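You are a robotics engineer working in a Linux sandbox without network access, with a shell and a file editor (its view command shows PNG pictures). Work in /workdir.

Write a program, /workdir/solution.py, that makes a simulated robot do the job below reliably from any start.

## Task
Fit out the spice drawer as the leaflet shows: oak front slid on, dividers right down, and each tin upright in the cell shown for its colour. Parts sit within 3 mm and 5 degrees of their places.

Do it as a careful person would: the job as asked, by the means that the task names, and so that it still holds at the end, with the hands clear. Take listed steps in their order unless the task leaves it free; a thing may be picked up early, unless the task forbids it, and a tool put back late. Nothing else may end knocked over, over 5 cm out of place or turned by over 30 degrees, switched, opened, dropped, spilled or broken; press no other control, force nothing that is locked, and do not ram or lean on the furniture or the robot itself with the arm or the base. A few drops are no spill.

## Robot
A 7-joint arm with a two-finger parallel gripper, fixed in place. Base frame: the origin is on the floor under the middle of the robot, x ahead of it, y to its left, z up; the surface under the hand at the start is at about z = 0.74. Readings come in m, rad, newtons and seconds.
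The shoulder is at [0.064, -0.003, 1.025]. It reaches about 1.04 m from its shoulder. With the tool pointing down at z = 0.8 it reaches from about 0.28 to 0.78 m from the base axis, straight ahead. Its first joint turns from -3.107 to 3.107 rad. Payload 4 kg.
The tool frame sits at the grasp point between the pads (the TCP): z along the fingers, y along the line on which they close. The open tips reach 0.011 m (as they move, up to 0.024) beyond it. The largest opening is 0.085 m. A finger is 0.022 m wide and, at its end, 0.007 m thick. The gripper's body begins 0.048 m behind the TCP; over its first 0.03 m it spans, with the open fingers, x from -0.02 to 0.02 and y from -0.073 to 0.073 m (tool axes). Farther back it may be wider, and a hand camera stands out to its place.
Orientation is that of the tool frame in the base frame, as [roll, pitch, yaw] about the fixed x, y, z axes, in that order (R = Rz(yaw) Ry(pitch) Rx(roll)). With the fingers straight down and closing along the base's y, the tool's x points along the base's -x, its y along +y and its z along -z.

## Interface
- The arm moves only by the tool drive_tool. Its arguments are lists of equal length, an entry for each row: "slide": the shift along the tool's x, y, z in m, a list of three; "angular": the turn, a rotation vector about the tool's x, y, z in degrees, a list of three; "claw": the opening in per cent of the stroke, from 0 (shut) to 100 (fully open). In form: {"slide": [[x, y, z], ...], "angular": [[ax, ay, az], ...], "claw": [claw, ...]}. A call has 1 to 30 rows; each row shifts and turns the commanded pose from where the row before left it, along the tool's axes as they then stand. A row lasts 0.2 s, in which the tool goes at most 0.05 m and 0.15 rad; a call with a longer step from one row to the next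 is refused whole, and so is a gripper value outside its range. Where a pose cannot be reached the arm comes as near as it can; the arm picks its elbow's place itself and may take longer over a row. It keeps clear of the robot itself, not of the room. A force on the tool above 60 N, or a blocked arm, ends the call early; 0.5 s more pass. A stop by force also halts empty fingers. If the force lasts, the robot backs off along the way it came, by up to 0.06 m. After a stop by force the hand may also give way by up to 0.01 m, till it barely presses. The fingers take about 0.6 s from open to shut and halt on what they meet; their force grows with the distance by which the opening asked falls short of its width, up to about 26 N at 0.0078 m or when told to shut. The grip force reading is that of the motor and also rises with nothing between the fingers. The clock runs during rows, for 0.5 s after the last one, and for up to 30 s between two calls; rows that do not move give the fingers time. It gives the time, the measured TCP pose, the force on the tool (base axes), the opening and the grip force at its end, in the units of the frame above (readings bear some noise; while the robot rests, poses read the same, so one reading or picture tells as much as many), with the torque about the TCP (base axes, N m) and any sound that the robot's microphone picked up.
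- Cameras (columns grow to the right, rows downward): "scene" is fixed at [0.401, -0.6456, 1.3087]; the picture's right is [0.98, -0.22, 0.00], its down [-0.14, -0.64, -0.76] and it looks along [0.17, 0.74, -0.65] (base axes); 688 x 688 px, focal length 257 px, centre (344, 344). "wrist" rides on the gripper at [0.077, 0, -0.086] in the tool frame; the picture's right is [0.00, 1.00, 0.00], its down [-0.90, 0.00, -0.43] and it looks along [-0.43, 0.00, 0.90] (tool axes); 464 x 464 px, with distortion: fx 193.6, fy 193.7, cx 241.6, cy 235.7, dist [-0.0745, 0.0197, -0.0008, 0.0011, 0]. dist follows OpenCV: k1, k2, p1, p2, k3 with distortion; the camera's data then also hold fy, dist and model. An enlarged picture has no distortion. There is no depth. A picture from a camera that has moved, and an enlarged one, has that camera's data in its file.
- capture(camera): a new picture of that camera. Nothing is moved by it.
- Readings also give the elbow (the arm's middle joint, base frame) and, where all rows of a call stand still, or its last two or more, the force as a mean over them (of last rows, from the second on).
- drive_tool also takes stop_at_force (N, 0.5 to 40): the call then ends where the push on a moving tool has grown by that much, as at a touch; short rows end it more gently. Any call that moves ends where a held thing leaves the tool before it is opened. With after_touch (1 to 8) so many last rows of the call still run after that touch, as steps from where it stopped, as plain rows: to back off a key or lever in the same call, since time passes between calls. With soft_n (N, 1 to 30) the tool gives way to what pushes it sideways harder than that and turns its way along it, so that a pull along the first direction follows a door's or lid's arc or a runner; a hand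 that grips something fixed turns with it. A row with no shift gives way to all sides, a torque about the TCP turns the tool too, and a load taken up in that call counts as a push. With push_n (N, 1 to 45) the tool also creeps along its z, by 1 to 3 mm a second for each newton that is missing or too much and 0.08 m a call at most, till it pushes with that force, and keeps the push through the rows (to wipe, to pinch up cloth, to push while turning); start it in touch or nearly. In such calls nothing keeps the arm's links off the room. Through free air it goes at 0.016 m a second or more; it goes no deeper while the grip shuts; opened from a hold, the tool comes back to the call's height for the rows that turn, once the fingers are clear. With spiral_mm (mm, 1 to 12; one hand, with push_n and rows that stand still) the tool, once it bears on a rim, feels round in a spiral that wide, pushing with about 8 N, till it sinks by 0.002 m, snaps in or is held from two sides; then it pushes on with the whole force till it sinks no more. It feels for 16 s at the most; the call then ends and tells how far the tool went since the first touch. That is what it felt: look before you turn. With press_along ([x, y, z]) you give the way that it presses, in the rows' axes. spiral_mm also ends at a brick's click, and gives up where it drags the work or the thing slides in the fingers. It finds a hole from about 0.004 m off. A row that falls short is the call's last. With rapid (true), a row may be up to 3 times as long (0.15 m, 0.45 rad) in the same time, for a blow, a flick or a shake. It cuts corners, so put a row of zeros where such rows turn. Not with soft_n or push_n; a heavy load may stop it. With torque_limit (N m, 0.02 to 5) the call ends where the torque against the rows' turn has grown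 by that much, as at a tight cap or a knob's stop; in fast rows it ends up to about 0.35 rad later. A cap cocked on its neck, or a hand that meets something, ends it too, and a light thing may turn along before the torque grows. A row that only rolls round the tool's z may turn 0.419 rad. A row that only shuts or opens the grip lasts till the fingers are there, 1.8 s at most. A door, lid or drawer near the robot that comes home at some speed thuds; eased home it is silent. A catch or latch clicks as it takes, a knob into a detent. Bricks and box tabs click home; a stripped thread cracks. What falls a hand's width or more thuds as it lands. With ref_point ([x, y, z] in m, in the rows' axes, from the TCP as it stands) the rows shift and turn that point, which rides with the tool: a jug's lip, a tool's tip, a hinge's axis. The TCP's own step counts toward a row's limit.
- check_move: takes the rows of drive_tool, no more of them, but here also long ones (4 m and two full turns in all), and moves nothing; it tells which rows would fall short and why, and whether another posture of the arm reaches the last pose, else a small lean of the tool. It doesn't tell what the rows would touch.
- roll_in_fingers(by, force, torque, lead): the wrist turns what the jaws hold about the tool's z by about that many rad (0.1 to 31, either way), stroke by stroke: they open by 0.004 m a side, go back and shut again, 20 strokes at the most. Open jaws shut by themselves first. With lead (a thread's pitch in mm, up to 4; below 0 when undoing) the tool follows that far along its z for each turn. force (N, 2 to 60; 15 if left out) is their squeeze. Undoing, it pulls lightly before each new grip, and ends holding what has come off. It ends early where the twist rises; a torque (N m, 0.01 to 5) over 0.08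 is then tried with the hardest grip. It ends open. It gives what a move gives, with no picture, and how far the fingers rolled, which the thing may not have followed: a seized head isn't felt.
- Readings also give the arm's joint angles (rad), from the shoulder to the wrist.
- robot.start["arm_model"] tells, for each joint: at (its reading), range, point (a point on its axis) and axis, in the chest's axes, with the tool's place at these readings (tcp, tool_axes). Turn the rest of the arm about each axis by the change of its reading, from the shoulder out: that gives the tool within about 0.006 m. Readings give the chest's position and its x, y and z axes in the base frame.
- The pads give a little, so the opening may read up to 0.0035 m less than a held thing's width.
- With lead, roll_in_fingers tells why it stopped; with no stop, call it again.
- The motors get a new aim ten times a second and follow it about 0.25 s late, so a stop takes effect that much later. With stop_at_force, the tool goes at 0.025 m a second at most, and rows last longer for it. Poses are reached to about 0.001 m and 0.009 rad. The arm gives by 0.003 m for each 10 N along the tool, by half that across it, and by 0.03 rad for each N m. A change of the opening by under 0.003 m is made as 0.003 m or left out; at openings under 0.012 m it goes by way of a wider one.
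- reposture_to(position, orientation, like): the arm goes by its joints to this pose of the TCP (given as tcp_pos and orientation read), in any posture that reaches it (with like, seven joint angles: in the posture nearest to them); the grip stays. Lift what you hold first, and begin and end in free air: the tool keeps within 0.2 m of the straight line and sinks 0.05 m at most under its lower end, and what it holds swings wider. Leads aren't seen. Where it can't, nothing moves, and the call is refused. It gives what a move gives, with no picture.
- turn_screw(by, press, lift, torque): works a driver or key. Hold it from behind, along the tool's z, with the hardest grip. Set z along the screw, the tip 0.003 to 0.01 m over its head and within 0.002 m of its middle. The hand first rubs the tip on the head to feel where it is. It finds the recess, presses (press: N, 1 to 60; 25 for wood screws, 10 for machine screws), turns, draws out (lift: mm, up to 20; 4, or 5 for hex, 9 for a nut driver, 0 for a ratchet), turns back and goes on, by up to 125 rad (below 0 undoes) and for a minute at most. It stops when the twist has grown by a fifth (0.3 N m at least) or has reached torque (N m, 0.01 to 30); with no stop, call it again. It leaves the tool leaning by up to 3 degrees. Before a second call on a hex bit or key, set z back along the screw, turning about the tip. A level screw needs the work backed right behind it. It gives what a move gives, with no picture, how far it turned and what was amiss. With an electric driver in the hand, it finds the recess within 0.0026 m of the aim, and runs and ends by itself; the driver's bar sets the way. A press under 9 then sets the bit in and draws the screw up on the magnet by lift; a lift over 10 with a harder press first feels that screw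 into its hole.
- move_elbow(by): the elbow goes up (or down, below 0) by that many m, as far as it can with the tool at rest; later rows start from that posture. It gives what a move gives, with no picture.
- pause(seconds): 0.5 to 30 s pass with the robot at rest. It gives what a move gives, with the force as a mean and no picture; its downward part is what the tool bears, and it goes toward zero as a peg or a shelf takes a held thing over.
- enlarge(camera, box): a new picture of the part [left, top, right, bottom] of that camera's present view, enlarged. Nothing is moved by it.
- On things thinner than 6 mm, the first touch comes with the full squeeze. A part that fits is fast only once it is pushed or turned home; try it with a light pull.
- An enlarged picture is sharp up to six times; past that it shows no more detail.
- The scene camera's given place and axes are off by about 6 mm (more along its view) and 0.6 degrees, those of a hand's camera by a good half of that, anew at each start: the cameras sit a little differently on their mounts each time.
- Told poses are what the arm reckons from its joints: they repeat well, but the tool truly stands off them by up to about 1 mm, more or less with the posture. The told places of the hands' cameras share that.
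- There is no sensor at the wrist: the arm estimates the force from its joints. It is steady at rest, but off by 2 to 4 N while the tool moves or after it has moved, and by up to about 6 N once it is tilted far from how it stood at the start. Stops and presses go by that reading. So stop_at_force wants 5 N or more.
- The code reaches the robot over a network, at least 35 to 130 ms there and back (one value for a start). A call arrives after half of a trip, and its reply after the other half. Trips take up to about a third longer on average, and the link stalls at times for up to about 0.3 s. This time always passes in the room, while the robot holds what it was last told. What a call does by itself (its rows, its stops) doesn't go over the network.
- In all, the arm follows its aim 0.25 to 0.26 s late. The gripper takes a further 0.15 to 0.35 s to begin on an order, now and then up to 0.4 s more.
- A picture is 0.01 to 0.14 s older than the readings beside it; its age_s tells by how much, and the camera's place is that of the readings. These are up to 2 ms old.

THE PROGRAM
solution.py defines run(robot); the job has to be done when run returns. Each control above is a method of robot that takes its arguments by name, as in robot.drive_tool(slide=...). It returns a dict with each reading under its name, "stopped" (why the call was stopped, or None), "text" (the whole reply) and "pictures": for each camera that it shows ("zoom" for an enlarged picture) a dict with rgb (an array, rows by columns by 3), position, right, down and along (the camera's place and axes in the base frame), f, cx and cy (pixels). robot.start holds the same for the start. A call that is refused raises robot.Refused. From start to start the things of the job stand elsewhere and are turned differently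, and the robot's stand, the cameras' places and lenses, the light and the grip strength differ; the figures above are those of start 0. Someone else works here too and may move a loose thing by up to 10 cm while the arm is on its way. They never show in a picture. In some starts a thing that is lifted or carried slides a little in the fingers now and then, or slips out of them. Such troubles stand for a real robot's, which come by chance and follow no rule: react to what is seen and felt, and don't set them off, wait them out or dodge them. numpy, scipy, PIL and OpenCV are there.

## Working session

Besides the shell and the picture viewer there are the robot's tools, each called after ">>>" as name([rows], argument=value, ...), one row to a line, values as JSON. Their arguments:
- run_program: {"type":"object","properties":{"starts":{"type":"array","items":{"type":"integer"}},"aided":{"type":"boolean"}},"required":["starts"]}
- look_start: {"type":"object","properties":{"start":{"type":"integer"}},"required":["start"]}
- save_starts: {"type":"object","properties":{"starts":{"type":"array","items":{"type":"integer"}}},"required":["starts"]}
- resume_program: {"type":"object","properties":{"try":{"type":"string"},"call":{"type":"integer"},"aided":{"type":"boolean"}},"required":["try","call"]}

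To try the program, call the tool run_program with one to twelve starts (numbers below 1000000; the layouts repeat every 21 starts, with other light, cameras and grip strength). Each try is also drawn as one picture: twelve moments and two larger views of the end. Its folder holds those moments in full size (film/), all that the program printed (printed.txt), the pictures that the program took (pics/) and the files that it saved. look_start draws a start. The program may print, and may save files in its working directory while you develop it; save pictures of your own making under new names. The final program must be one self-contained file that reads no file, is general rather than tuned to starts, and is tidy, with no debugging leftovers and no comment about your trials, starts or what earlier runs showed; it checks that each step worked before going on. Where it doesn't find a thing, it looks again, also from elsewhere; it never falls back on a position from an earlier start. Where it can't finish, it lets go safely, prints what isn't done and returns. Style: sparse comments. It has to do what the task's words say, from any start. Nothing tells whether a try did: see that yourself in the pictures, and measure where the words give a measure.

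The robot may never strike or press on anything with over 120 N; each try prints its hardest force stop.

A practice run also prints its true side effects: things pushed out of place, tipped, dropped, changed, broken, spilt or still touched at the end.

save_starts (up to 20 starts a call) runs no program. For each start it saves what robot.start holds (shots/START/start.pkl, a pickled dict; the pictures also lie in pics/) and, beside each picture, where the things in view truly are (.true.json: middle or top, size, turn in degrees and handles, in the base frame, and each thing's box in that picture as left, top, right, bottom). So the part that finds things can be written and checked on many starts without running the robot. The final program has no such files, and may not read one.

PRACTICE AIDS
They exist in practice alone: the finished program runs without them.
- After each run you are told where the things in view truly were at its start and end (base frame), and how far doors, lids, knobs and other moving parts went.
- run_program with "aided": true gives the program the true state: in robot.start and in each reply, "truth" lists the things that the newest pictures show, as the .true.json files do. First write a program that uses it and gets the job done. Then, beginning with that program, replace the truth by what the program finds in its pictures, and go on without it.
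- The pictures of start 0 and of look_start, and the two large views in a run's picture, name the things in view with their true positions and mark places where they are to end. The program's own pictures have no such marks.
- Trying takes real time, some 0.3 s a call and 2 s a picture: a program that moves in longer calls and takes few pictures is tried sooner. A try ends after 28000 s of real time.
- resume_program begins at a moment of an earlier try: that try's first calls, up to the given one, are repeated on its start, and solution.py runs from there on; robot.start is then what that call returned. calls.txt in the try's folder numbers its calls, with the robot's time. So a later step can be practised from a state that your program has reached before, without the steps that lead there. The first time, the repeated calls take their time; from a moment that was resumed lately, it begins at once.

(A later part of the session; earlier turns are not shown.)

```bash
cd /workdir && cat src/a_geom.py src/b_arm.py src/c_cam.py src/dev.py
```

```text
"""Fits out the spice drawer: oak front, long divider, short dividers, then the tins row by row."""
import itertools

import cv2
import numpy as np
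from scipy.optimize import linear_sum_assignment
from scipy.spatial.transform import Rotation

X, Y, Z = np.eye(3)
DEG = np.pi / 180
TABLE = 0.74
AREA = (0.24, 0.92, -0.74, 0.64)

# A part's frame lies in the middle of its top, z up, x along its length.
DRAWER = np.array([0.314, 0.134, 0.058])
FRONT = np.array([0.156, 0.018, 0.092])
LONG = np.array([0.301, 0.006, 0.044])
SHORT = np.array([0.121, 0.006, 0.044])
TIN = np.array([0.048, 0.048, 0.085])
WALL, FLOOR, PITCH, RACK_FLOOR = 0.010, 0.008, 0.060, 0.005
GROOVES = PITCH * np.array([-1.5, -0.5, 0.5, 1.5])


def frame(position=(0, 0, 0), turn=(0, 0, 0)):
    pose = np.eye(4)
    pose[:3, :3] = turn if np.ndim(turn) == 2 else cv2.Rodrigues(np.array(turn, float))[0]
    pose[:3, 3] = position
    return pose


def inv(pose):
    return frame(-pose[:3, :3].T @ pose[:3, 3], pose[:3, :3].T)


def apply(pose, points):
    return np.asarray(points) @ pose[:3, :3].T + pose[:3, 3]


def rotvec(pose):
    return Rotation.from_matrix(pose[:3, :3]).as_rotvec()


def unit(v):
    return v / (np.linalg.norm(v, axis=-1, keepdims=True) + 1e-12)


def wrap(angle, period=2 * np.pi):
    return (angle + period / 2) % period - period / 2


def heading(pose):
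    return np.arctan2(pose[1, 0], pose[0, 0])


def gap(a, b):
    return np.linalg.norm(a[:2, 3] - b[:2, 3])


def raised(pose, height):
    return frame(height * Z) @ pose


def turned_about(pose, pivot, turn):
    return frame(pivot, turn) @ frame(-np.asarray(pivot)) @ pose


def tool_down(position, yaw, lean=0.0):
    """Tool pose with its x (the camera's side) along yaw; a lean swings the fingers that way."""
    return frame(position, yaw * Z) @ frame(turn=np.pi * X) @ frame(turn=lean * Y)


def box_corners(low, high):
    return np.array(list(itertools.product(*zip(low, high))), float)


def tip_reach(width):
    return 0.057 * np.sqrt(1 - ((width / 2 - 0.006) / 0.057) ** 2) - 0.033


def hand_parts(width):
    """Corner sets of the convex pieces of the hand, in the tool frame; the camera comes last."""
    h, tip = width / 2, tip_reach(width)
    parts = []
    for side in (1, -1):
        knuckle = box_corners((-0.016, h, tip - 0.058), (0.016, h + 0.026, tip - 0.044))
        pieces = [box_corners((-0.011, h, tip - 0.044), (0.011, h + 0.008, tip)),
                  np.vstack([knuckle, box_corners((-0.02, h, tip - 0.044), (0.02, h + 0.012, tip - 0.038))]),
                  np.vstack([knuckle, box_corners((-0.02, 0.005, -0.09), (0.02, 0.074, -0.062))])]
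        parts += [piece * [1, side, 1] for piece in pieces]
    return parts + [box_corners((-0.02, -0.04, -0.09), (0.02, 0.04, -0.046)),
                    box_corners((-0.062, -0.043, -0.2), (0.03, 0.043, -0.078)),
                    box_corners((0.06, -0.024, -0.115), (0.104, 0.024, -0.076))]


class Trouble(Exception):
    """A step did not work out."""


class Arm:
    """Drives the tool along straight paths and keeps track of the pose that it is told to hold."""

    def __init__(self, robot):
        self.robot = robot
        start, model = robot.start, robot.start['arm_model']
        chest = frame(start['chest position'], np.array(start['chest axes']).T)
        joints = apply(chest, model['point'])
        self.shoulder = np.array([*joints[0, :2], joints[1, 2]])
        self.hand = np.linalg.norm(apply(chest, model['tcp']) - joints[5])
        self.reach = np.linalg.norm(joints[3] - joints[1]) + np.linalg.norm(joints[5] - joints[3]) - 0.008
        self.claw = 100.0
        self.load = np.zeros(3)
        self.note(start, True)

    def note(self, reply, anew=False):
        self.pose = frame(reply['tcp_pos'], Rotation.from_euler('xyz', reply['orientation']).as_matrix())
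        self.width, self.joints = reply['width'], reply['joint angles']
        self.force, self.stopped = np.array(reply['ft_force']), reply['stopped']
        self.t = reply['t']; self.torque = np.array(reply['torque']); self.truth = near_truth(reply, self.pose)  # DEV
        if anew:
            self.aim, self.readings = self.pose.copy(), 0

    def azimuth(self, pose):
        return np.arctan2(*(pose[:2, 3] - self.shoulder[:2])[::-1])

    def spare_reach(self, pose):
        return self.reach - np.linalg.norm(pose[:3, 3] - self.hand * pose[:3, 2] - self.shoulder)

    def within_reach(self, pose):
        """Leans the tool about the foot of what it holds, just enough to reach."""
        pivot = apply(pose, self.load)
        axis = unit(np.cross(Z, self.shoulder - pivot))
        for _ in range(40):
            short = -self.spare_reach(pose)
            if short <= 0:
                break
            pose = turned_about(pose, pivot, axis * min(0.05, 2.5 * short + 1e-4))
        return pose

    def split(self, pose):
        """The tool's lean as a rotation vector, and its yaw counted from the arm's own direction."""
        axis = np.cross(-Z, pose[:3, 2])
        lean = unit(axis) * np.arctan2(np.linalg.norm(axis), -pose[2, 2])
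        return lean, wrap(heading(frame(turn=-lean) @ pose) - self.azimuth(pose))

    def path(self, start, end, step):
        """Poses from start to end that never turn the wrist through its dead zone."""
        (lean0, yaw0), (lean1, yaw1) = self.split(start), self.split(end)
        yaw0, yaw1 = yaw0 + self.azimuth(start), yaw1 + self.azimuth(end)
        foot0, foot1 = apply(start, self.load), apply(end, self.load)
        turn = np.hypot(yaw1 - yaw0, np.linalg.norm(lean1 - lean0))
        count = max(1, int(np.ceil(max(np.linalg.norm(foot1 - foot0) / step, turn / 0.13))))
        poses = []
        for s in np.arange(1, count + 1) / count:
            pose = frame(foot0 + s * (foot1 - foot0), lean0 + s * (lean1 - lean0))
            poses.append(self.within_reach(pose @ tool_down((0, 0, 0), yaw0 + s * (yaw1 - yaw0)) @ frame(-self.load)))
        return poses

    def go(self, *targets, step=0.04, width=None, wait=0, free=True, **options):
        """Moves through the targets; True if nothing stopped it. With free, the tool ends in open air."""
        if width is not None:
            self.claw = float(np.clip(width / 0.085 * 100, 0, 100))
        rows, last = [], self.aim
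        for target in targets:
            for pose in self.path(last, target, step):
                move = inv(last) @ pose
                count = int(max(np.linalg.norm(move[:3, 3]) / 0.049, np.linalg.norm(rotvec(move)) / 0.148)) + 1
                for k in range(1, count + 1):
                    rows.append(last @ frame(move[:3, 3] * k / count, rotvec(move) * k / count))
                last = pose
        rows += [last] * wait
        for first in range(0, len(rows), 30):
            poses = [self.aim] + rows[first:first + 30]
            moves = [inv(a) @ b for a, b in zip(poses, poses[1:])]
            self.note(self.robot.drive_tool(slide=[m[:3, 3].tolist() for m in moves],
                                            angular=[(rotvec(m) / DEG).tolist() for m in moves],
                                            claw=[self.claw] * len(moves), **options))
            self.aim = poses[-1]
            miss = inv(self.aim) @ self.pose
            log('   go', round(self.t, 1), self.aim[:3, 3], 'miss', (self.pose[:3, 3] - self.aim[:3, 3]) * 1e3, rotvec(miss) / DEG, 'F', self.force, 'w', self.width, self.truth, (self.stopped or '')[:110])  # DEV
            if self.stopped or (free and np.linalg.norm(miss[:3, 3]) > 0.006):
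                self.aim, self.readings = self.pose.copy(), 0
                return False
            if free and targets:
                # Each move lands a little off at random, so the mean of the readings tells the aim.
                self.readings += 1
                share = 1 / min(self.readings, 8)
                self.aim = self.aim @ frame(miss[:3, 3] * share, rotvec(miss) * share)
        return True

    def grip(self, width):
        self.go(width=width, wait=6)

    def unwind(self, pose):
        """Goes to the pose in an elbow-up posture."""
        pose = self.within_reach(pose)
        like = [self.azimuth(pose), 0.5, 0.0, 1.2, 0.0, 1.3, self.split(pose)[1]]
        self.note(self.robot.reposture_to(position=pose[:3, 3].tolist(), like=[float(q) for q in like],
                                          orientation=Rotation.from_matrix(pose[:3, :3]).as_euler('xyz').tolist()), True)


def camera_pose(picture):
    axes = np.array([picture['right'], picture['down'], picture['along']]).T
    return frame(picture['position'], Rotation.from_matrix(axes).as_matrix())


class Shot:
    """An enlarged wrist picture, with the hand and what it holds masked out."""

    def __init__(self, picture, eye, width):
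        self.eye, self.told = eye, camera_pose(picture)
        self.rgb = np.asarray(picture['rgb'], np.float32)
        self.size = np.array(self.rgb.shape[1::-1])
        self.f, self.centre = picture['f'], np.array([picture['cx'], picture['cy']]) - 0.5
        self.smooth = cv2.GaussianBlur(self.rgb, (0, 0), 0.7)
        self.tone = np.log(self.smooth + 60) * 160
        self.tool = self.told @ inv(eye.mount)
        self.free = np.ones(self.rgb.shape[:2], np.uint8)
        for part in hand_parts(width)[:-2]:
            self.hide(apply(self.tool, part))

    @property
    def pose(self):
        return self.told @ self.eye.offset

    def pixels(self, points):
        q = apply(inv(self.pose), points)
        return q[..., :2] / np.maximum(q[..., 2:], 0.004) * self.f + self.centre

    def hide(self, points):
        hull = cv2.convexHull(np.clip(self.pixels(points), -2e4, 2e4).astype(np.int32))
        cv2.fillConvexPoly(self.free, hull, 0)
        cv2.polylines(self.free, [hull], True, 0, int(self.f / 35) + 2)

    def shows(self, uv):
        inside = ((uv > 3) & (uv < self.size - 4)).all(-1)
        u, v = np.moveaxis(np.clip(uv, 0, self.size - 1).astype(int), -1, 0)
        return inside & (self.free[v, u] > 0)

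    def sample(self, image, uv):
        uv = uv.astype(np.float32)
        return cv2.remap(image, uv[..., 0], uv[..., 1], cv2.INTER_LINEAR, borderMode=cv2.BORDER_REPLICATE)


class Eye:
    """The wrist camera; offset is where it truly sits relative to its told place."""

    def __init__(self, robot, arm):
        self.robot, self.arm = robot, arm
        self.lens = robot.start['pictures']['wrist']
        self.mount = inv(arm.pose) @ camera_pose(self.lens)
        self.offset = np.eye(4)

    def look(self, points=None):
        """A picture enlarged to the part of the view that holds these points."""
        lens, size = self.lens, self.lens['rgb'].shape[0]
        low, high = np.zeros(2), np.full(2, size)
        if points is not None:
            q = apply(inv(self.arm.pose @ self.mount), points)
            xy = q[:, :2] / np.maximum(q[:, 2:], 0.02)
            r2 = np.minimum((xy ** 2).sum(1, keepdims=True), 2.5)
            uv = xy * (1 + lens['dist'][0] * r2 + lens['dist'][1] * r2 ** 2) * lens['f'] + [lens['cx'], lens['cy']]
            low, high = np.clip(uv.min(0) - 8, 0, size), np.clip(uv.max(0) + 8, 0, size)
        side = int(max((high - low).max(), size / 5))
        left, top = np.clip((low + high - side) / 2, 0, size - side).astype(int).tolist()
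        reply = self.robot.enlarge(camera='wrist', box=[left, top, left + side, top + side])
        record(reply, self)  # DEV
        return Shot(reply['pictures']['zoom'], self, self.arm.width)


import pickle, sys  # DEV
np.set_printoptions(precision=4, suppress=True, linewidth=220)  # DEV
_REC = {'n': 0, 'tag': ''}  # DEV
def log(*a):  # DEV
    import os  # DEV
    with open('log.txt', 'a') as f: print(*[np.round(x, 4 if np.abs(x).max() < 1.3 and np.abs(x).max() > 0.5 and len(x) == 3 and x[2] > 0.7 else 3) if isinstance(x, np.ndarray) and x.size else x for x in a], file=f)  # DEV
def tag(t):  # DEV
    _REC['tag'] = t; log('==', t)  # DEV
def record(reply, eye):  # DEV
    pic = reply['pictures']['zoom']; _REC.setdefault('truths', []).append(reply.get('truth') or [])  # DEV
    _REC['n'] += 1  # DEV
    d = {k: v for k, v in pic.items() if k != 'rgb'}  # DEV
    d.update(held=_REC.get('held'), truth=reply.get('truth'), t=reply.get('t'), n=_REC['n'], tag=_REC['tag'], width=eye.arm.width, mount=eye.mount, offset=eye.offset.copy(), tool=eye.arm.pose.copy())  # DEV
    with open('shots.pkl', 'ab') as f: pickle.dump(d, f)  # DEV
    log('   shot', _REC['n'], _REC['tag'])  # DEV
def near_truth(reply, pose):  # DEV
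    T = [t for t in reply.get('truth') or [] if 'box' not in t['name'] and np.linalg.norm(np.array(t['centre']) - pose[:3, 3]) < 0.055]  # DEV
    if not T: return ''  # DEV
    t = min(T, key=lambda t: np.linalg.norm(np.array(t['centre']) - apply(pose, [0.01, 0, 0.02])))  # DEV
    return '<%s %s h%d t%s>' % (t['name'][:5], np.round(apply(inv(pose), t['centre']) * 1e3, 1), round((t['foot_top_z'][1] - t['foot_top_z'][0]) * 1e3), t['tilt'])  # DEV
```

```bash
cd /workdir && cat src/d_fit.py
```

```text
class Shape:
    """Points along a part's edges, each with its direction and the normals of the faces that show it."""

    def __init__(self, size, lines, spacing):
        rows = []
        for a, b, *faces in lines:
            a, b = np.array(a, float), np.array(b, float)
            count = max(2, int(np.linalg.norm(b - a) / spacing))
            for s in (np.arange(count) + 0.75) / (count + 0.5):
                rows.append([a + s * (b - a), unit(b - a), faces[0], faces[-1]])
        rows = np.array(rows)
        self.size, self.points, self.along, self.faces = size, rows[:, 0], rows[:, 1], rows[:, 2:]

    def corners(self, margin=0.0):
        return box_corners(self.size * [-0.5, -0.5, -1] - margin, self.size * [0.5, 0.5, 0] + margin)

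    def outline(self):
        top = (np.abs(self.points[:, 2]) < 1e-6) & (np.abs(self.along[:, 2]) < 1e-6)
        return self.points[top], self.along[top]

    def seen(self, viewer):
        return (np.einsum('ij,ikj->ik', unit(viewer - self.points), self.faces) > 0.08).any(1)

    def edges(self, viewer):
        seen = self.seen(viewer)
        return self.points[seen], self.along[seen]


class OpenBox(Shape):
    def seen(self, viewer):
        rays = viewer - self.points
        at_rim = self.points[:, :2] - rays[:, :2] * self.points[:, 2:] / rays[:, 2:]
        room = self.size[:2] / 2 - WALL + 1e-4
        inside = (np.abs(self.points[:, :2]) < room).all(1)
        return super().seen(viewer) & (~inside | (np.abs(at_rim) < room).all(1))


class Cylinder(Shape):
    """A tin, of which so much shows below its top."""

    def __init__(self, showing):
        angles = np.arange(40) * 2 * np.pi / 40
        self.out = np.stack([np.cos(angles), np.sin(angles), 0 * angles], 1)
        self.size, self.showing = TIN, showing
        self.points, self.along = self.out * TIN[0] / 2, np.cross(Z, self.out)

    def edges(self, viewer):
        radius, distance = TIN[0] / 2, np.linalg.norm(viewer[:2])
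        facing = self.out @ viewer > radius
        top = facing | (viewer[2] > 0)
        foot = (facing | (viewer[2] < -TIN[2])) & (self.showing >= TIN[2])
        points, along = [self.points[top], self.points[foot] - TIN[2] * Z], [self.along[top], self.along[foot]]
        if distance > 1.5 * radius:
            depths = np.arange(0.004, self.showing - 0.003, 0.005)
            for angle in np.arctan2(viewer[1], viewer[0]) + np.array([1, -1]) * np.arccos(radius / distance):
                points.append(radius * np.array([np.cos(angle), np.sin(angle), 0]) - np.outer(depths, Z))
                along.append(np.tile(Z, (len(depths), 1)))
        return np.vstack(points), np.vstack(along)


def mirrored(lines, axes):
    for axis in axes:
        lines = lines + [[np.array(v, float) * (1 - 2 * axis) for v in line] for line in lines]
    return lines


def drawer_shape(rails=True):
    """Its x points to the end with the dovetail rails."""
    (a, b), h, g, deep = DRAWER[:2] / 2, DRAWER[2], 0.0034, 0.004
    c, d = a - WALL, b - WALL
    lines = [[(0, b, 0), (a, b, 0), Z], [(a, 0, 0), (a, b, 0), Z], [(c, g, 0), (c, d, 0), Z],
             [(c, g, 0), (c + deep, g, 0), Z], [(c, g, -0.001), (c, g, -0.045), -X],
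             [(a, b, 0), (a, b, -h), X, Y], [(0, d, 0), (GROOVES[2] - g, d, 0), Z]]
    for x in GROOVES[2:]:
        lines += [[(x + g, d, 0), (min(x + PITCH - g, c), d, 0), Z], [(x - g, d + deep, 0), (x + g, d + deep, 0), Z]]
        for side in (x - g, x + g):
            lines += [[(side, d, 0), (side, d + deep, 0), Z], [(side, d, -0.001), (side, d, -0.045), -Y]]
    return OpenBox(DRAWER, mirrored(lines, (X, Y)), 0.004)


def rails_shape():
    x, lines = DRAWER[0] / 2 + 0.007, []
    for y in (0.0322, 0.0478):
        lines.append([(x, y, -0.007), (x, y, -DRAWER[2]), X])
    lines += [[(x, 0.033, -DRAWER[2]), (x, 0.047, -DRAWER[2]), X], [(x - 0.001, 0.034, -0.004), (x - 0.001, 0.046, -0.004), Z]]
    return Shape(DRAWER, mirrored(lines, (Y,)), 0.003)


def front_shape():
    """The dovetail grooves are in its +y face, the finger pull in the other."""
    (a, b), h, pull, back = FRONT[:2] / 2, FRONT[2], 0.05, -0.0025
    lines = [[(0, b, 0), (a, b, 0), Z, Y], [(a, b, 0), (a, -b, 0), Z, X], [(pull, -b, 0), (a, -b, 0), Z, -Y],
             [(pull, -b, 0), (pull, back, 0), Z], [(0, back, 0), (pull, back, 0), Z],
             [(a, b, 0), (a, b, -h), X, Y], [(a, -b, 0), (a, -b, -h), X, -Y],
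             [(0, b, -h), (a, b, -h), Y], [(0, -b, -h), (a, -b, -h), -Y], [(a, b, -h), (a, -b, -h), X],
             [(0.034, b, -0.036), (0.046, b, -0.036), Y]]
    lines += [[(x, b, -0.036), (x, b, -h), Y] for x in (0.034, 0.046)]
    return Shape(FRONT, mirrored(lines, (X,)), 0.003)


def divider_shape(size, slots, showing):
    """A board with slots in its top, of which so much shows below that."""
    (a, b), g, mouth, lap = size[:2] / 2, 0.0034, 0.005, size[2] / 2
    ends = [0] + [x + s * mouth for x in slots for s in (-1, 1)] + [a]
    lines = [[(x0, b, 0), (x1, b, 0), Z, Y] for x0, x1 in zip(ends[::2], ends[1::2])]
    lines += [[(x, 0, 0), (x, b, 0), Z] for x in ends[1:]]
    if showing:
        lines += [[(a, b, 0), (a, b, -showing), X, Y]]
        lines += [[(x + s * g, b, -0.004), (x + s * g, b, -lap), Y] for x in slots for s in (-1, 1)]
    if showing >= size[2]:
        lines += [[(0, b, -size[2]), (a, b, -size[2]), Y, -Z]]
        lines += [] if len(slots) else [[(g, b, -lap), (g, b, -size[2]), Y]]
    return Shape(size, mirrored(lines, (X, Y)), 0.003)


def edge_field(image):
    """Per pixel, a bounded edge strength with twice the direction of the edge's normal as its phase."""
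    gx, gy = cv2.Sobel(image, -1, 1, 0, scale=1 / 8), cv2.Sobel(image, -1, 0, 1, scale=1 / 8)
    tensor = np.dstack([(gx * gx - gy * gy).sum(2), 2 * (gx * gy).sum(2)])
    power = np.linalg.norm(tensor, axis=2, keepdims=True)
    return tensor / (power + 1e-6) * power / (power + 6 * np.sqrt(power) + 12)


def plane_field(shots, area, height, cell):
    """The shots' mean edge field on a level plane, with the plane's points."""
    xs, ys = np.arange(area[0], area[1], cell), np.arange(area[2], area[3], cell)
    grid = np.dstack([*np.meshgrid(xs, ys), np.full((len(ys), len(xs)), height)])
    total, weights = 0, 0
    for shot in shots:
        uv = shot.pixels(grid)
        rays = shot.pose[:3, 3] - grid
        shows = cv2.erode(shot.shows(uv).astype(np.uint8), np.ones((3, 3), np.uint8))
        weight = (shows * unit(rays)[..., 2] ** 3).astype(np.float32)[..., None]
        blur = cell * shot.f / rays[0, 0, 2] / 2.5
        tone = cv2.GaussianBlur(shot.tone, (0, 0), blur) if blur > 0.6 else shot.tone
        total, weights = total + edge_field(shot.sample(tone, uv)) * weight, weights + weight
    return cv2.GaussianBlur(total / (weights + 0.25), (0, 0), 0.6), grid


def search(shots, shape, area, height, yaws, count, cell=0.002, apart=0.02):
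    """The level poses at which the shape's top outline matches best."""
    points, along = shape.outline()
    group = np.abs(along).argmax(1)
    weights = np.bincount(group)[group] ** -0.6
    half = int(np.linalg.norm(points[:, :2], axis=1).max() / cell) + 2
    pad = half * cell
    field, grid = plane_field(shots, np.add(area, [-pad, pad, -pad, pad]), height, cell)
    best, best_yaw = np.full(grid.shape[:2], -1, np.float32), np.zeros(grid.shape[:2])
    for yaw in yaws:
        turn = frame(turn=yaw * Z)
        cols, rows = (apply(turn, points)[:, :2] / cell + half).T
        normal = 2 * (np.arctan2(along[:, 1], along[:, 0]) + yaw + np.pi / 2)
        score = 0
        for channel, value in enumerate((np.cos(normal), np.sin(normal))):
            kernel = np.zeros((2 * half + 1, 2 * half + 1), np.float32)
            for dr, dc in itertools.product((0, 1), repeat=2):
                share = np.abs(1 - dr - rows % 1) * np.abs(1 - dc - cols % 1)
                np.add.at(kernel, (rows.astype(int) + dr, cols.astype(int) + dc), value * share * weights / weights.sum())
            score = score + cv2.filter2D(field[..., channel], -1, kernel, borderType=cv2.BORDER_CONSTANT)
        best_yaw[score > best] = yaw
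        best = np.maximum(best, score)
    best, best_yaw, grid = (a[half:-half, half:-half].copy() for a in (best, best_yaw, grid))
    poses = []
    for _ in range(count):
        row, col = np.unravel_index(best.argmax(), best.shape)
        if best[row, col] <= 0:
            break
        poses.append(frame(grid[row, col], best_yaw[row, col] * Z))
        cv2.circle(best, (int(col), int(row)), int(apart / cell), -1, -1)
    return poses


def project_edges(shot, shape, pose):
    """The edge points that the shot shows: place and direction on the part; pixel, normal and pixels per metre."""
    points, along = shape.edges(apply(inv(pose), shot.pose[:3, 3]))
    uv = shot.pixels(apply(pose, points))
    step = shot.pixels(apply(pose, points + 1e-4 * along)) - uv
    scale = shot.f / np.maximum(apply(inv(shot.pose) @ pose, points)[:, 2], 0.004)
    keep = shot.shows(uv) & (np.linalg.norm(step, axis=1) > 0.2e-4 * scale)
    return points[keep], along[keep], uv[keep], unit(step[keep])[:, ::-1] * [1, -1], scale[keep]


def nearest_edges(shot, uv, normals, reach):
    """For each point, how far along its normal the picture's edge lies, and how much to trust that."""
    steps = np.arange(-np.ceil(reach) - 1.5, np.ceil(reach) + 1.6, 0.5)
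    line = uv[:, None] + steps[:, None] * normals[:, None]
    sideways = normals[:, None, ::-1] * [1, -1]
    strips = np.array([shot.sample(shot.smooth, line + k * sideways) for k in (-2, 0, 2)])
    profile = strips.mean(0)
    slope = np.linalg.norm(profile[:, 2:] - profile[:, :-2], axis=2)
    across = np.linalg.norm(strips[2] - strips[0], axis=2)[:, 2:-2] / 4
    left, middle, right = slope[:, :-2], slope[:, 1:-1], slope[:, 2:]
    strength = np.clip(middle - 2 * across - 1.5, 0, None) * (middle >= left) * (middle >= right)
    trust = strength / (strength + 4)
    k = (np.sqrt(strength) * np.exp(-(steps[2:-2] / reach) ** 2)).argmax(1)
    left, middle, right, trust = (a[np.arange(len(uv)), k] for a in (left, middle, right, trust))
    return steps[2:-2][k] + np.clip(0.25 * (left - right) / np.minimum(left - 2 * middle + right, -1e-6), -0.5, 0.5), trust


def fit(shots, shape, pose, slack, reaches=(0.004, 0.002, 0.001, 0.001), calibrate=None):
    """Pulls the pose onto the pictures' edges; slack is its leeway along and about its own axes.

    Given the pose as each shot alone shows it (calibrate), the camera's offset is solved for too.
    """
    eye, start = shots[0].eye, pose
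    alone, calibrate = calibrate, calibrate is not None
    prior = np.r_[slack, np.array([0.003] * 3 + [0.006] * 3) if calibrate else np.zeros(6)].clip(1e-7) ** -2
    for reach in reaches:
        found = []
        for shot, guess in zip(shots, alone or [pose] * len(shots)):
            points, _, uv, normals, scale = project_edges(shot, shape, guess)
            if len(points) >= 6:
                pixels = np.clip(reach * np.median(scale), 1.5, 30)
                shift, trust = nearest_edges(shot, uv, normals, pixels)
                found.append((shot, points, uv + shift[:, None] * normals, normals, trust, max(pixels / 3, 0.5)))
        widths, alone = (30, 10, 4, 2, 1) if alone else (1, 1, 1), None
        for width in widths:
            hessian = np.diag(prior)
            moved = inv(start) @ pose
            gradient = prior * np.r_[moved[:3, 3], rotvec(moved), eye.offset[:3, 3], rotvec(eye.offset)] * np.repeat([1, calibrate], 6)
            for shot, points, targets, normals, trust, spread in found:
                seen = inv(shot.pose) @ pose
                q = apply(seen, points)
                miss = ((shot.pixels(apply(pose, points)) - targets) * normals).sum(1)
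                pull = np.c_[normals, -(normals * q[:, :2]).sum(1) / q[:, 2]] * shot.f / q[:, 2:]
                own = pull @ seen[:3, :3]
                jacobian = np.c_[own, np.cross(points, own), -pull, -np.cross(q, pull)]
                weight = trust / (1 + (miss / spread / width) ** 2) ** 2 / (3 * spread) ** 2
                hessian += jacobian.T @ (jacobian * weight[:, None])
                gradient += jacobian.T @ (weight * miss)
            change = -np.linalg.solve(hessian, gradient)
            pose = pose @ frame(change[:3], change[3:6])
            if calibrate:
                eye.offset = eye.offset @ frame(change[6:9], change[9:])
    return pose


def support(shots, shape, pose):
    """How well the pictures bear out the shape's edges, 0 to 1; each direction of edge has its say."""
    total, count = np.zeros(3), np.zeros(3)
    for shot in shots:
        points, along, uv, normals, scale = project_edges(shot, shape, pose)
        if len(points) >= 6:
            near = max(0.8, 0.0005 * np.median(scale))
            shift, trust = nearest_edges(shot, uv, normals, 2 * near)
            group = np.abs(along).argmax(1)
            total += np.bincount(group, trust * np.exp(-0.5 * (shift / near) ** 2), 3)
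            count += np.bincount(group, minlength=3)
    say = np.sqrt(count)
    return float(np.exp(say @ np.log(total / (count + 3) + 0.03) / say.sum())) if count.any() else 0.0


def best_fit(shots, shape, poses, slack, **options):
    """The best supported of these poses once fitted, and its support."""
    fits = [fit(shots, shape, pose, slack, **options) for pose in poses]
    return max(((pose, support(shots, shape, pose)) for pose in fits), key=lambda f: f[1], default=(None, 0.0))


ON_TABLE = (0.01, 0.01, 0.0005, 0, 0, 0.1)
DRAWER_SHAPE, RAILS_SHAPE, FRONT_SHAPE = drawer_shape(), rails_shape(), front_shape()
LONG_SHAPES = [divider_shape(LONG, GROOVES[2:], showing) for showing in (0, 0.028, LONG[2])]
SHORT_SHAPES = [divider_shape(SHORT, [], showing) for showing in (0, 0.028, SHORT[2])]
TIN_SHAPE, TIN_TOP_SHAPE = Cylinder(TIN[2]), Cylinder(0.03)
```

```bash
cd /workdir && cat src/f_job.py
```

```text
class Part:
    def __init__(self, name, shape, pose):
        self.name, self.shape, self.pose = name, shape, pose
        self.size, self.round = shape.size, isinstance(shape, Cylinder)
        self.placed = False

    def corners(self, margin=0.0):
        return apply(self.pose, self.shape.corners(margin))

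    def distance(self, points):
        q = np.abs(apply(inv(self.pose), points) + self.size[2] / 2 * Z)
        if self.round:
            q = np.stack([np.hypot(q[..., 0], q[..., 1]), q[..., 2]], -1) - self.size[1:] / 2
        else:
            q = q - self.size / 2
        return np.linalg.norm(q.clip(0), axis=-1) + q.max(-1).clip(None, 0)


def hand_points(width):
    """Points all over the hand, in the tool frame."""
    points = []
    for part in hand_parts(width):
        for a, b in itertools.combinations(part[part[:, 2] > -0.12], 2):
            points.append(np.linspace(a, b, int(np.linalg.norm(b - a) / 0.012) + 2))
    return np.unique(np.round(np.vstack(points) / 0.002), axis=0) * 0.002


def around(pose, radius):
    x, y = pose[:2, 3]
    return x - radius, x + radius, y - radius, y + radius


CARRY = TABLE + 0.108


class Job:
    def __init__(self, robot):
        self.robot, self.arm = robot, Arm(robot)
        self.eye = Eye(robot, self.arm)
        self.parts, self.part, self.held = [], None, None

    def view_from(self, camera, yaw, lean=0.0):
        pose = tool_down((0, 0, 0), yaw, lean)
        return frame(camera - apply(pose, self.eye.mount[:3, 3])) @ pose

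    def survey(self):
        arm, shots = self.arm, []
        ys = np.array([-0.5, -0.2, 0.1, 0.4]) * 1.0
        ys = ys[::-1] if arm.pose[1, 3] > 0 else ys
        for x, y in [(0.47, y) for y in ys] + [(0.66, y * 0.9) for y in ys[::-1]]:
            pose = self.view_from(np.array([x, y, TABLE + 0.44]), 0.0, 12 * DEG)
            arm.go(pose) if shots else arm.unwind(pose)
            tag('survey')  # DEV
            shots.append(self.eye.look(apply(arm.pose @ self.eye.mount, [[-0.75, -1.15, 1], [0.75, 0.3, 1]])))
        return shots

    def find_drawer(self, shots):
        height = TABLE + DRAWER[2]
        poses = search(shots, DRAWER_SHAPE, AREA, height, np.arange(0, 180, 2) * DEG, 4, cell=0.003)
        pose, score = best_fit(shots, DRAWER_SHAPE, poses, ON_TABLE)
        pose = pose @ frame(turn=np.pi * Z * (pose[0, 1] < 0))
        close, alone = [], []
        for x, y, z, yaw in ((-0.07, 0.03, 0.2, 90), (-0.15, 0, 0.17, 180), (0.07, 0.03, 0.2, 90), (0.19, 0, 0.17, 0)):
            self.arm.go(self.view_from(apply(pose, [x, y, z]), heading(pose) + yaw * DEG))
            tag('drawer')  # DEV
            close.append(self.eye.look(apply(pose, box_corners((max(x - 0.17, -0.17), -0.075, 0), (min(x + 0.17, 0.17), 0.075, 0)))))
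        for shot in close:
            yaws = heading(pose) + np.array([-1, 0, 1]) * DEG
            guesses = search([shot], DRAWER_SHAPE, around(pose, 0.025), height, yaws, 4, cell=0.0015, apart=0.005)
            alone.append(best_fit([shot], DRAWER_SHAPE, guesses + [pose], (0.01, 0.01, 0.005, 0.01, 0.01, 0.03))[0])
        alone += [fit([shot], DRAWER_SHAPE, pose, ON_TABLE) for shot in shots]
        pose = fit(close + shots, DRAWER_SHAPE, pose, (0.01, 0.01, 0.001, 0, 0, 0.05), (0.001, 0.002, 0.001, 0.001), alone)
        ends = [pose, pose @ frame(turn=np.pi * Z)]
        pose = max(ends, key=lambda end: support(close, RAILS_SHAPE, end))
        log('drawer', pose[:3, 3], heading(pose) / DEG, score, [round(support([s], DRAWER_SHAPE, pose), 2) for s in close], 'cal', self.eye.offset[:3, 3] * 1e3, rotvec(self.eye.offset) / DEG)  # DEV
        self.drawer = Part('drawer', DRAWER_SHAPE, pose)
        return close

    def find_parts(self, shots):
        truth = {}  # DEV
        self.parts = [p for p in self.parts if p.placed]  # DEV
        for T in _REC['truths'][-12:]:  # DEV
            for t in T: truth[t['name'], tuple(np.round(t['centre'], 2))] = t  # DEV
        for t in truth.values():  # DEV
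            n = t['name']; pose = frame([*t['centre'][:2], t['foot_top_z'][1]], t['yaw'] * DEG * Z)  # DEV
            if any(gap(p.pose, pose) < 0.015 for p in self.parts): continue  # DEV
            if t['tilt'] > 4 or (t['foot_top_z'][1] < 0.78): log('FALLEN', t); continue  # DEV
            if 'front' in n: self.parts.append(Part('front', FRONT_SHAPE, pose @ frame(turn=np.pi / 2 * Z)))  # DEV
            elif 'long' in n: self.parts.append(Part('long', LONG_SHAPES[1], pose))  # DEV
            elif 'short' in n: self.parts.append(Part('short', SHORT_SHAPES[1], pose))  # DEV
            elif 'tin' in n: self.parts.append(Part(n.split()[0], TIN_SHAPE, pose))  # DEV

    def clearance(self, points, skip):
        near = [p for p in self.parts + [self.drawer] if p is not skip
                and p.distance(points[:1])[0] < 0.22]
        return min([p.distance(points).min() for p in near] + [points[:, 2].min() - TABLE])

    def grasps(self, part):
        """Ways to take the part: (cost, tool pose, the part's pose in the tool, opening on the way in)."""
        reach = tip_reach(part.size[1])
        if part.round:
            azimuth = self.arm.azimuth(part.pose)
            upright = frame(part.pose[:3, 3])
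            bases = [(upright @ frame(turn=(azimuth + a * DEG) * Z), 0.0, abs(a) / 300) for a in range(-120, 121, 15)]
            depth, openings = 0.027, (0.072, 0.062)
        elif part.name == 'front':
            bases = [(part.pose, x, abs(x) * 20) for x in (0, -0.015, 0.015)]
            depth, openings = 0.030, (0.046, 0.036)
        else:
            bases = [(part.pose @ frame(turn=a * Z), 0.0, 0.0) for a in (0, np.pi)]
            depth, openings = (0.02 if part.name == 'short' else 0.027), (0.022,)
        for base, x, cost in bases:
            inward = np.sign(apply(inv(base), self.arm.shoulder)[1])
            for lean in np.array([0, 8, -8, 16, -16, 24, -24]) * DEG:
                pad = np.array([x, 0, 0.01 - depth + 0.011 * abs(np.sin(lean))])
                hold = tool_down(pad, 0.0, lean) @ frame((0.01 - reach) * Z)
                for tilt in np.arange(0, 20, 1.0) * DEG:
                    tool = base @ turned_about(hold, pad, -inward * tilt * X)
                    if self.arm.spare_reach(raised(tool, 0.015)) > 0:
                        for k, opening in enumerate(openings):
                            yield cost + abs(lean) + 5 * tilt + 0.2 * k, tool, inv(hold), opening
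                        break

    def plan_grasp(self, part):
        best, points = None, {}
        for cost, tool, held, opening in sorted(self.grasps(part), key=lambda g: g[0]):
            if best and cost > best[0]:
                break
            if opening not in points:
                points[opening] = hand_points(opening)
            room = self.clearance(apply(tool, points[opening]), part)
            cost += 100 * max(0.014 - room, 0) + 1000 * max(0.004 - room, 0)
            if not best or cost < best[0]:
                best = cost, tool, held, opening, room
        if not best:
            raise Trouble(f'the {part.name} is out of reach')
        log('grasp', part.name, best[0], best[1][:3, 3], 'yaw', heading(best[1]) / DEG, 'lean', self.arm.split(best[1])[0] / DEG, best[3:])  # DEV
        return best[1:4]

    def high(self, tool):
        """The same tool pose, at the height for passing over everything."""
        lowest = min(apply(tool, self.arm.load)[2], tool[2, 3] - 0.026)
        return raised(tool, max(CARRY - lowest, 0))

    def move(self, *tools, **options):
        """Moves the tool, and checks that what it holds is still there."""
        done = self.arm.go(*tools, **options)
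        if self.part and (self.arm.width < self.part.size[1] - 0.0035 or 'left the tool' in (self.arm.stopped or '')):
            raise Trouble(f'the {self.part.name} slipped out of the fingers')
        return done

    def carry(self, *poses, **options):
        """Moves the held part through these poses of its own."""
        return self.move(*[pose @ inv(self.held) for pose in poses], **options)

    def travel(self, tool, **options):
        arm = self.arm
        start = [self.high(arm.aim)] if self.high(arm.aim)[2, 3] - arm.aim[2, 3] > 0.002 else []
        return self.move(*start, self.high(tool), **options)

    def pick(self, part):
        arm = self.arm
        tool, held, opening = self.plan_grasp(part)
        self.travel(tool, width=max(opening, 0.06))
        tag('pre ' + part.name)  # DEV
        shot = self.eye.look(part.corners(0.03))
        pose = fit([shot], part.shape, part.pose, ON_TABLE)
        score = support([shot], part.shape, pose)
        log('pre', pose[:3, 3], 'moved', (pose[:3, 3] - part.pose[:3, 3]) * 1e3, round(wrap(heading(pose) - heading(part.pose)) / DEG, 2), 'support', round(score, 2))  # DEV
        if score < 0.25:
            raise Trouble(f'the {part.name} is no longer where it was')
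        part.pose = pose
        tool, held, opening = self.plan_grasp(part)
        arm.go(self.high(tool), width=opening, wait=2)
        if not arm.go(raised(tool, 0.04), tool, stop_at_force=8):
            raise Trouble(f'something is in the way of the {part.name}')
        arm.go(width=0.0, wait=7, free=False)
        if not -0.0035 < arm.width - part.size[1] < 0.003:
            raise Trouble(f'the fingers missed the {part.name}')
        held[2, 3] += (inv(arm.pose) @ tool)[2, 3]
        self.part, self.held, arm.load = part, held, apply(held, -part.size[2] * Z)
        self.move(raised(arm.aim, 0.02), step=0.006)
        self.move(self.high(arm.aim), step=0.02)

    def measure_hold(self, shape, seat):
        """Looks at the held part over its seat, and at the drawer in the same picture."""
        arm, eye = self.arm, self.eye
        top = apply(arm.pose @ self.held, shape.outline()[0])
        top = top[apply(inv(arm.pose), top)[:, 0] > -0.03]
        tag('held ' + self.part.name)  # DEV
        _REC['held'] = self.held.copy()  # DEV
        margin = 0.008 * arm.pose[:3, 0]
        shot = eye.look(np.vstack([top + margin, top, apply(seat, box_corners((-0.03, -0.07, 0), (0.03, 0.07, 0)))]))
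        slack = (0.005, 0.0005, 0.0003, 0.002, 0.002, 0.005)
        pose = fit([shot], shape, shot.tool @ self.held, slack)
        d = inv(shot.tool @ self.held) @ pose; log('hold', d[:3, 3] * 1e3, rotvec(d) / DEG, round(support([shot], shape, pose), 2))  # DEV
        self.held = inv(shot.tool) @ pose
        shot.hide(apply(pose, shape.corners(0.001)))
        drawer = fit([shot], DRAWER_SHAPE, self.drawer.pose, (0.003, 0.003, 0, 0, 0, 0.01))
        d = inv(self.drawer.pose) @ drawer; log('drawer now', d[:3, 3] * 1e3, rotvec(d) / DEG, round(support([shot], DRAWER_SHAPE, drawer), 2))  # DEV
        self.drawer.pose = drawer

    def lower(self, pose, force, step=0.004):
        """Lowers the held part till it bears on something; gives how far above the pose that is."""
        self.carry(raised(pose, -0.003), step=step, stop_at_force=force, free=False)
        left = (self.arm.pose @ self.held)[2, 3] - pose[2, 3]
        log('lower left', round(left * 1e3, 1))  # DEV
        return left

    def level(self, place):
        """Presses the held part onto something flat, which sets it straight in the fingers."""
        arm, size = self.arm, self.part.size
        if self.part.name == 'front':
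            rest = self.drawer.pose @ frame(0.02 * X) @ place
        else:
            rests = [self.drawer.pose @ frame((0, side * (DRAWER[1] - WALL) / 2, size[2]), a * Z)
                     for side in (1, -1) for a in (0, np.pi)]
            rest = min(rests, key=lambda r: abs(arm.split(r @ inv(self.held))[1]) + np.linalg.norm(r[:2, 3]))
        self.travel(rest @ inv(self.held))
        left = self.lower(raised(rest, -0.008), 16) - 0.008
        self.held = inv(arm.pose) @ raised(arm.pose @ self.held, -left)
        log('level', round(left * 1e3, 1))  # DEV

    def weave_in(self, seat, entry):
        """Starts a part into its grooves, weaving about as it sinks so that both sides find their way."""
        rows = np.arange(1, 41)
        weave = np.c_[np.sin(rows * np.pi / 5), np.sin(rows * np.pi / 2)] * 0.0012
        poses = [seat @ frame((*xy, entry - depth)) for xy, depth in zip(weave, np.linspace(-0.0005, 0.005, 40))]
        return self.carry(raised(seat, entry + 0.002), *poses, stop_at_force=14, free=False)

    def release(self, opening):
        arm = self.arm
        arm.go(width=opening, wait=6, free=False)
        self.part, self.held, arm.load = None, None, np.zeros(3)
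        arm.go(raised(arm.aim, 0.035), step=0.012)

    def press(self, pose, yaw):
        """Pushes on the top of a part with the shut fingers; gives how far above its place it stays."""
        arm = self.arm
        tool = raised(tool_down(pose[:3, 3], yaw), tip_reach(0))
        arm.go(raised(tool, max(0.03, arm.aim[2, 3] - tool[2, 3])), width=0.0, wait=4)
        arm.go(raised(tool, -0.005), step=0.005, stop_at_force=10, free=False)
        left = arm.pose[2, 3] - tool[2, 3]
        log('press left', round(left * 1e3, 1))  # DEV
        arm.go(raised(tool, 0.04))
        return left

    def place(self, place, entry, shape, turns):
        arm, part = self.arm, self.part
        options = [place @ frame(turn=a * DEG * Z) for a in turns]
        place = min(options, key=lambda o: abs(arm.split(self.drawer.pose @ o @ inv(self.held))[1]))
        short_of = 0.023 if part.name == 'short' else 0.0
        for attempt in range(6):
            seat = self.drawer.pose @ place
            self.travel(seat @ inv(self.held))
            self.carry(raised(seat, entry + 0.015), step=0.015)
            self.measure_hold(shape, seat)
            seat = self.drawer.pose @ place
            if part.round or self.weave_in(seat, entry):
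                if self.lower(raised(seat, short_of + 0.003 * (short_of > 0)), 10) < (0.012 if not short_of else 0.0):
                    break
            log('RETRY', part.name)  # DEV
            self.move(self.high(arm.aim), step=0.01)
            if not part.round:
                self.level(place)
        else:
            raise Trouble(f'the {part.name} does not go in')
        self.release(part.size[1] + 0.014)
        if not part.round:
            self.press(seat, heading(arm.aim))
        part.pose, part.placed = seat, True
        arm.go(self.high(arm.aim))
        tag('after ' + part.name)  # DEV
        self.eye.look(part.corners(0.02))

    def run(self):
        shots = self.survey()
        self.find_drawer(shots)
        self.find_parts(shots)
        floor = FLOOR - DRAWER[2]
        steps = [('front', frame(((DRAWER[0] + FRONT[1]) / 2 + 0.0003, 0, FRONT[2] - DRAWER[2]), np.pi / 2 * Z), 0.055, FRONT_SHAPE, [0]),
                 ('long', frame((0, 0, floor + LONG[2])), -floor, LONG_SHAPES[2], [0, 180])]
        steps += [('short', frame((x, 0, floor + SHORT[2])), -floor, SHORT_SHAPES[2], [90, -90]) for x in GROOVES]
        steps += [(name, frame(((x - 2) * PITCH, y * PITCH, floor + TIN[2])), 0.085, TIN_SHAPE, [45, 135, -45, -135])
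                  for y, row in zip((0.5, -0.5), PLAN) for x, name in enumerate(row)]
        for name, *how in steps:
            for attempt in range(3):
                try:
                    parts = [p for p in self.parts if p.name == name and not p.placed]
                    if not parts:
                        log('MISSING', name)  # DEV
                        break
                    self.pick(parts[0])
                    self.place(*how)
                    break
                except Trouble as trouble:
                    log('TROUBLE', round(self.arm.t, 1), trouble)  # DEV
                    self.release(0.07)
                    self.arm.go(raised(self.arm.aim, 0.1))
                    self.find_parts(self.survey() + [_REC['truths'].__setitem__(slice(0, -8), [])][:0])
        self.arm.go(self.high(self.arm.aim), self.view_from(apply(self.drawer.pose, [0, 0.03, 0.28]), 0, 15 * DEG))
        tag('end')  # DEV
        self.eye.look(self.drawer.corners(0.04))


PLAN = (('cinnamon', 'paprika', 'turmeric', 'thyme', 'cloves'), ('ginger', 'poppy', 'mace', 'nutmeg', 'juniper'))


def run(robot):
    try:
        Job(robot).run()
    except Trouble as trouble:
        print('Not done:', trouble)
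```

```bash
cd /workdir && cat off.py t3.py tr.py mont.py dev/e3.py && ls runs/014_start27 runs/014_start27/pics && cat runs/014_start27/log.txt | grep -v '   go' && head -c 1500 shots/3/pics/*scene.true.json
```

```text
"""offline helpers: rebuild Shots from a run folder"""
import pickle,glob,json,sys,re,time,types,os
import numpy as np,cv2
from PIL import Image
exec(''.join(open(f).read() for f in ['src/a_geom.py']+sorted(glob.glob('src/[b-y]_*.py'))))
np.set_printoptions(precision=4,suppress=True,linewidth=220)
def log(*a): pass
def tag(*a): pass
def load(run,useoff=False,tags=None,ns=None):
    R=[];f=open(run+'/shots.pkl','rb')
    while 1:
        try:R.append(pickle.load(f))
        except EOFError:break
    fs=[p for p in sorted(glob.glob(run+'/pics/*zoom.png'),key=lambda p:int(os.path.basename(p).split('_')[0]))]
    fs=fs[len(fs)-len(R):]
    eye=types.SimpleNamespace(mount=R[0]['mount'],offset=R[-1]['offset'].copy() if useoff else np.eye(4))
    out=[]
    for r,p in zip(R,fs):
        if tags and not any(r['tag'].startswith(t) for t in tags): continue
        if ns and r['n'] not in ns: continue
        r['rgb']=np.array(Image.open(p).convert('RGB')); s=Shot(r,eye,r['width']); s.tag=r['tag']; s.n=r['n']; s.path=p; s.rec=r; out.append(s)
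    return out,eye
def truth(start):
    T={}
    for c in('scene','wrist'):
        for t in json.load(open(f'shots/{start%21}/pics/000_{c}.true.json'))['things']: T[t['name'],tuple(t['centre'])]=t
    return list(T.values())
def startno(run): return int(re.search(r'start(\d+)',run)[1])
def overlay(s,items,sc=1,mask=True):
    im=cv2.resize(s.rgb.astype(np.uint8),None,fx=sc,fy=sc,interpolation=cv2.INTER_CUBIC)
    if mask:
        cs,_=cv2.findContours(cv2.resize(s.free,None,fx=sc,fy=sc),cv2.RETR_LIST,cv2.CHAIN_APPROX_SIMPLE); cv2.drawContours(im,cs,-1,(0,255,255),1)
    for shape,pose in items:
        for u in project_edges(s,shape,pose)[2]: cv2.circle(im,(int((u[0]+.5)*sc),int((u[1]+.5)*sc)),1,(0,0,255),-1 )
    cv2.putText(im,f'{s.n} {s.tag}',(3,14),0,.5,(0,255,255),1)
    return im
def mont(ims,cols,out='m.png',sz=None):
    if sz: ims=[cv2.resize(i,(sz,sz),interpolation=cv2.INTER_AREA) for i in ims]
    ims=list(ims)
    while len(ims)%cols: ims.append(ims[0]*0)
    Image.fromarray(np.vstack([np.hstack(ims[i:i+cols]) for i in range(0,len(ims),cols)])).save(out)
from off import *
import sys
def true_parts(S):
    T={}
    for s in S:
        if s.tag=='survey':
            for t in s.rec['truth']: T[t['name'],tuple(t['centre'])]=t
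    out=[]
    for t in T.values():
        pose=frame([*t['centre'][:2],t['foot_top_z'][1]],t['yaw']*DEG*Z)
        if 'front' in t['name']: pose=pose@frame(turn=np.pi/2*Z)
        out.append((t['name'],pose))
    return out
if __name__=='__main__':
  for run in sys.argv[1:]:
    S,eye=load(run,True,ns=range(1,13)); T=true_parts(S); V=S[:8]; t0=time.time()
    def rep(name,shape,h,yaws,n,key,apart=0.02):
        c=search(V,shape,AREA,h,yaws,n,apart=apart); r=[]
        for p in c:
            p=fit(V,shape,p,ON_TABLE); ok=any(key in nm and gap(p,q)<0.006 for nm,q in T)
            r.append(('+' if ok else '-')+'%d'%(100*support(V,shape,p)))
        print(run[-7:],name,' '.join(r),round(time.time()-t0,1))
    rep('tin',TIN_SHAPE,TABLE+TIN[2],[0],16,'tin',0.035)
    rep('front',FRONT_SHAPE,TABLE+FRONT[2],np.arange(0,360,3)*DEG,8,'front')
    rep('long',LONG_SHAPES[1],TABLE+RACK_FLOOR+LONG[2],np.arange(0,180,1)*DEG,6,'long')
    rep('short',SHORT_SHAPES[1],TABLE+RACK_FLOOR+LONG[2],np.arange(0,180,2)*DEG,14,'short')
import pickle,sys,numpy as np
def recs(run):
    R=[];f=open(run+'/shots.pkl','rb')
    while 1:
        try:R.append(pickle.load(f))
        except EOFError:return R
if __name__=='__main__':
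  for run in sys.argv[1:]:
    last={}
    for r in recs(run):
        for t in r['truth'] or []:
            if 'short' in t['name']: continue
            c=np.array(t['centre'])
            if t['name'] in last and np.linalg.norm(c-last[t['name']][0])>0.008 and not r['tag'].startswith(('held','after')):
                print(run,t['name'],last[t['name']],'->',c,t['yaw'],r['t'],r['tag'])
            last[t['name']]=(c,r['t'])
import sys
from PIL import Image
out=sys.argv[1]; cols=int(sys.argv[2]); sz=int(sys.argv[3]); fs=sys.argv[4:]
rows=(len(fs)+cols-1)//cols
M=Image.new('RGB',(cols*sz,rows*sz))
from PIL import ImageDraw
for i,f in enumerate(fs):
    im=Image.open(f).convert('RGB'); s=sz/max(im.size); im=im.resize((int(im.size[0]*s),int(im.size[1]*s)),Image.LANCZOS)
    ImageDraw.Draw(im).text((3,3),'/'.join(f.split('/')[-3:])[-44:],fill=(0,255,255))
    M.paste(im,((i%cols)*sz,(i//cols)*sz))
M.save(out)

def run(robot):
    job = Job(robot); arm = job.arm
    sc = robot.start['pictures']['scene']; C = camera_pose(sc)
    q = apply(inv(C), [0.93, -0.05, 0.8]); u = q[:2]/q[2]*sc['f'] + [sc['cx'], sc['cy']]
    l, t = (u - 85).astype(int).tolist()
    cv2.imwrite('leaf.png', robot.enlarge(camera='scene', box=[l, t, l+170, t+170])['pictures']['zoom']['rgb'][..., ::-1])
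    shots = job.survey(); job.find_drawer(shots)
    arm.go(raised(arm.aim, 0.1), job.view_from(np.array([0.72, job.drawer.pose[1, 3], 1.15]), 0, 55 * DEG))
    tag('leaf'); job.eye.look(box_corners((0.86, job.drawer.pose[1, 3] - 0.3, 0.74), (1.0, job.drawer.pose[1, 3] + 0.3, 0.9)))
runs/014_start27:
calls.txt
film
film.png
leaf.png
log.txt
pics
printed.txt
shots.pkl
solution.py

runs/014_start27/pics:
000_scene.json
000_scene.png
000_wrist.json
000_wrist.png
001_zoom.json
001_zoom.png
004_zoom.json
004_zoom.png
006_zoom.json
006_zoom.png
008_zoom.json
008_zoom.png
011_zoom.json
011_zoom.png
013_zoom.json
013_zoom.png
015_zoom.json
015_zoom.png
018_zoom.json
018_zoom.png
020_zoom.json
020_zoom.png
023_zoom.json
023_zoom.png
025_zoom.json
025_zoom.png
028_zoom.json
028_zoom.png
030_zoom.json
030_zoom.png
033_zoom.json
033_zoom.png
== survey
   shot 1 survey
== survey
   shot 2 survey
== survey
   shot 3 survey
== survey
   shot 4 survey
== survey
   shot 5 survey
== survey
   shot 6 survey
== survey
   shot 7 survey
== survey
   shot 8 survey
== drawer
   shot 9 drawer
== drawer
   shot 10 drawer
== drawer
   shot 11 drawer
== drawer
   shot 12 drawer
drawer [ 0.568  -0.0096  0.7991] -90.04275798079367 0.724174263679343 [0.79, 0.85, 0.81, 0.85] cal [1.13  0.484 1.645] [0.238 0.265 0.058]
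== leaf
   shot 13 leaf
{"time_s": 0.0, "things": [{"name": "oak drawer front", "centre": [0.753, -0.296, 0.786], "size": [0.018, 0.156, 0.092], "yaw": 37.0, "tilt": 0, "foot_top_z": [0.74, 0.832], "box": [385, 398, 468, 449]}, {"name": "long divider", "centre": [0.766, 0.046, 0.767], "size": [0.301, 0.006, 0.044], "yaw": -94.0, "tilt": 0, "foot_top_z": [0.745, 0.789], "box": [313, 312, 369, 381]}, {"name": "short divider", "centre": [0.685, -0.025, 0.767], "size": [0.121, 0.006, 0.044], "yaw": -94.0, "tilt": 0, "foot_top_z": [0.745, 0.789], "box": [316, 349, 340, 389]}, {"name": "short divider", "centre": [0.695, 0.127, 0.767], "size": [0.121, 0.006, 0.044], "yaw": -94.0, "tilt": 0, "foot_top_z": [0.745, 0.789], "box": [293, 321, 313, 354]}, {"name": "short divider", "centre": [0.723, -0.027, 0.767], "size": [0.121, 0.006, 0.044], "yaw": -94.0, "tilt": 0, "foot_top_z": [0.745, 0.789], "box": [328, 345, 353, 383]}, {"name": "short divider", "centre": [0.733, 0.125, 0.767], "size": [0.121, 0.006, 0.044], "yaw": -94.0, "tilt": 0, "foot_top_z": [0.745, 0.789], "box": [304, 317, 325, 349]}, {"name": "cinnamon tin", "centre": [0.608, 0.315, 0.782], "size": [0.048, 0.048, 0.085], "yaw": -124.0, "tilt": 0, "foot_top_z": [0.74, 0.825], "box": [239, 298, 258, 328]}, {"name": "paprika tin", "centre": [0.538, 0.207, 0.782], "size": [0.048, 0.048, 0.085], "yaw": -90.0, "tilt": 0, "foot_top_z": [0.74, 0.825], "box": [228, 321, 250, 350]}, {"name": "turmeric tin", "centre": [0.429, -0.255, 0.782], "size": [0.048,
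```

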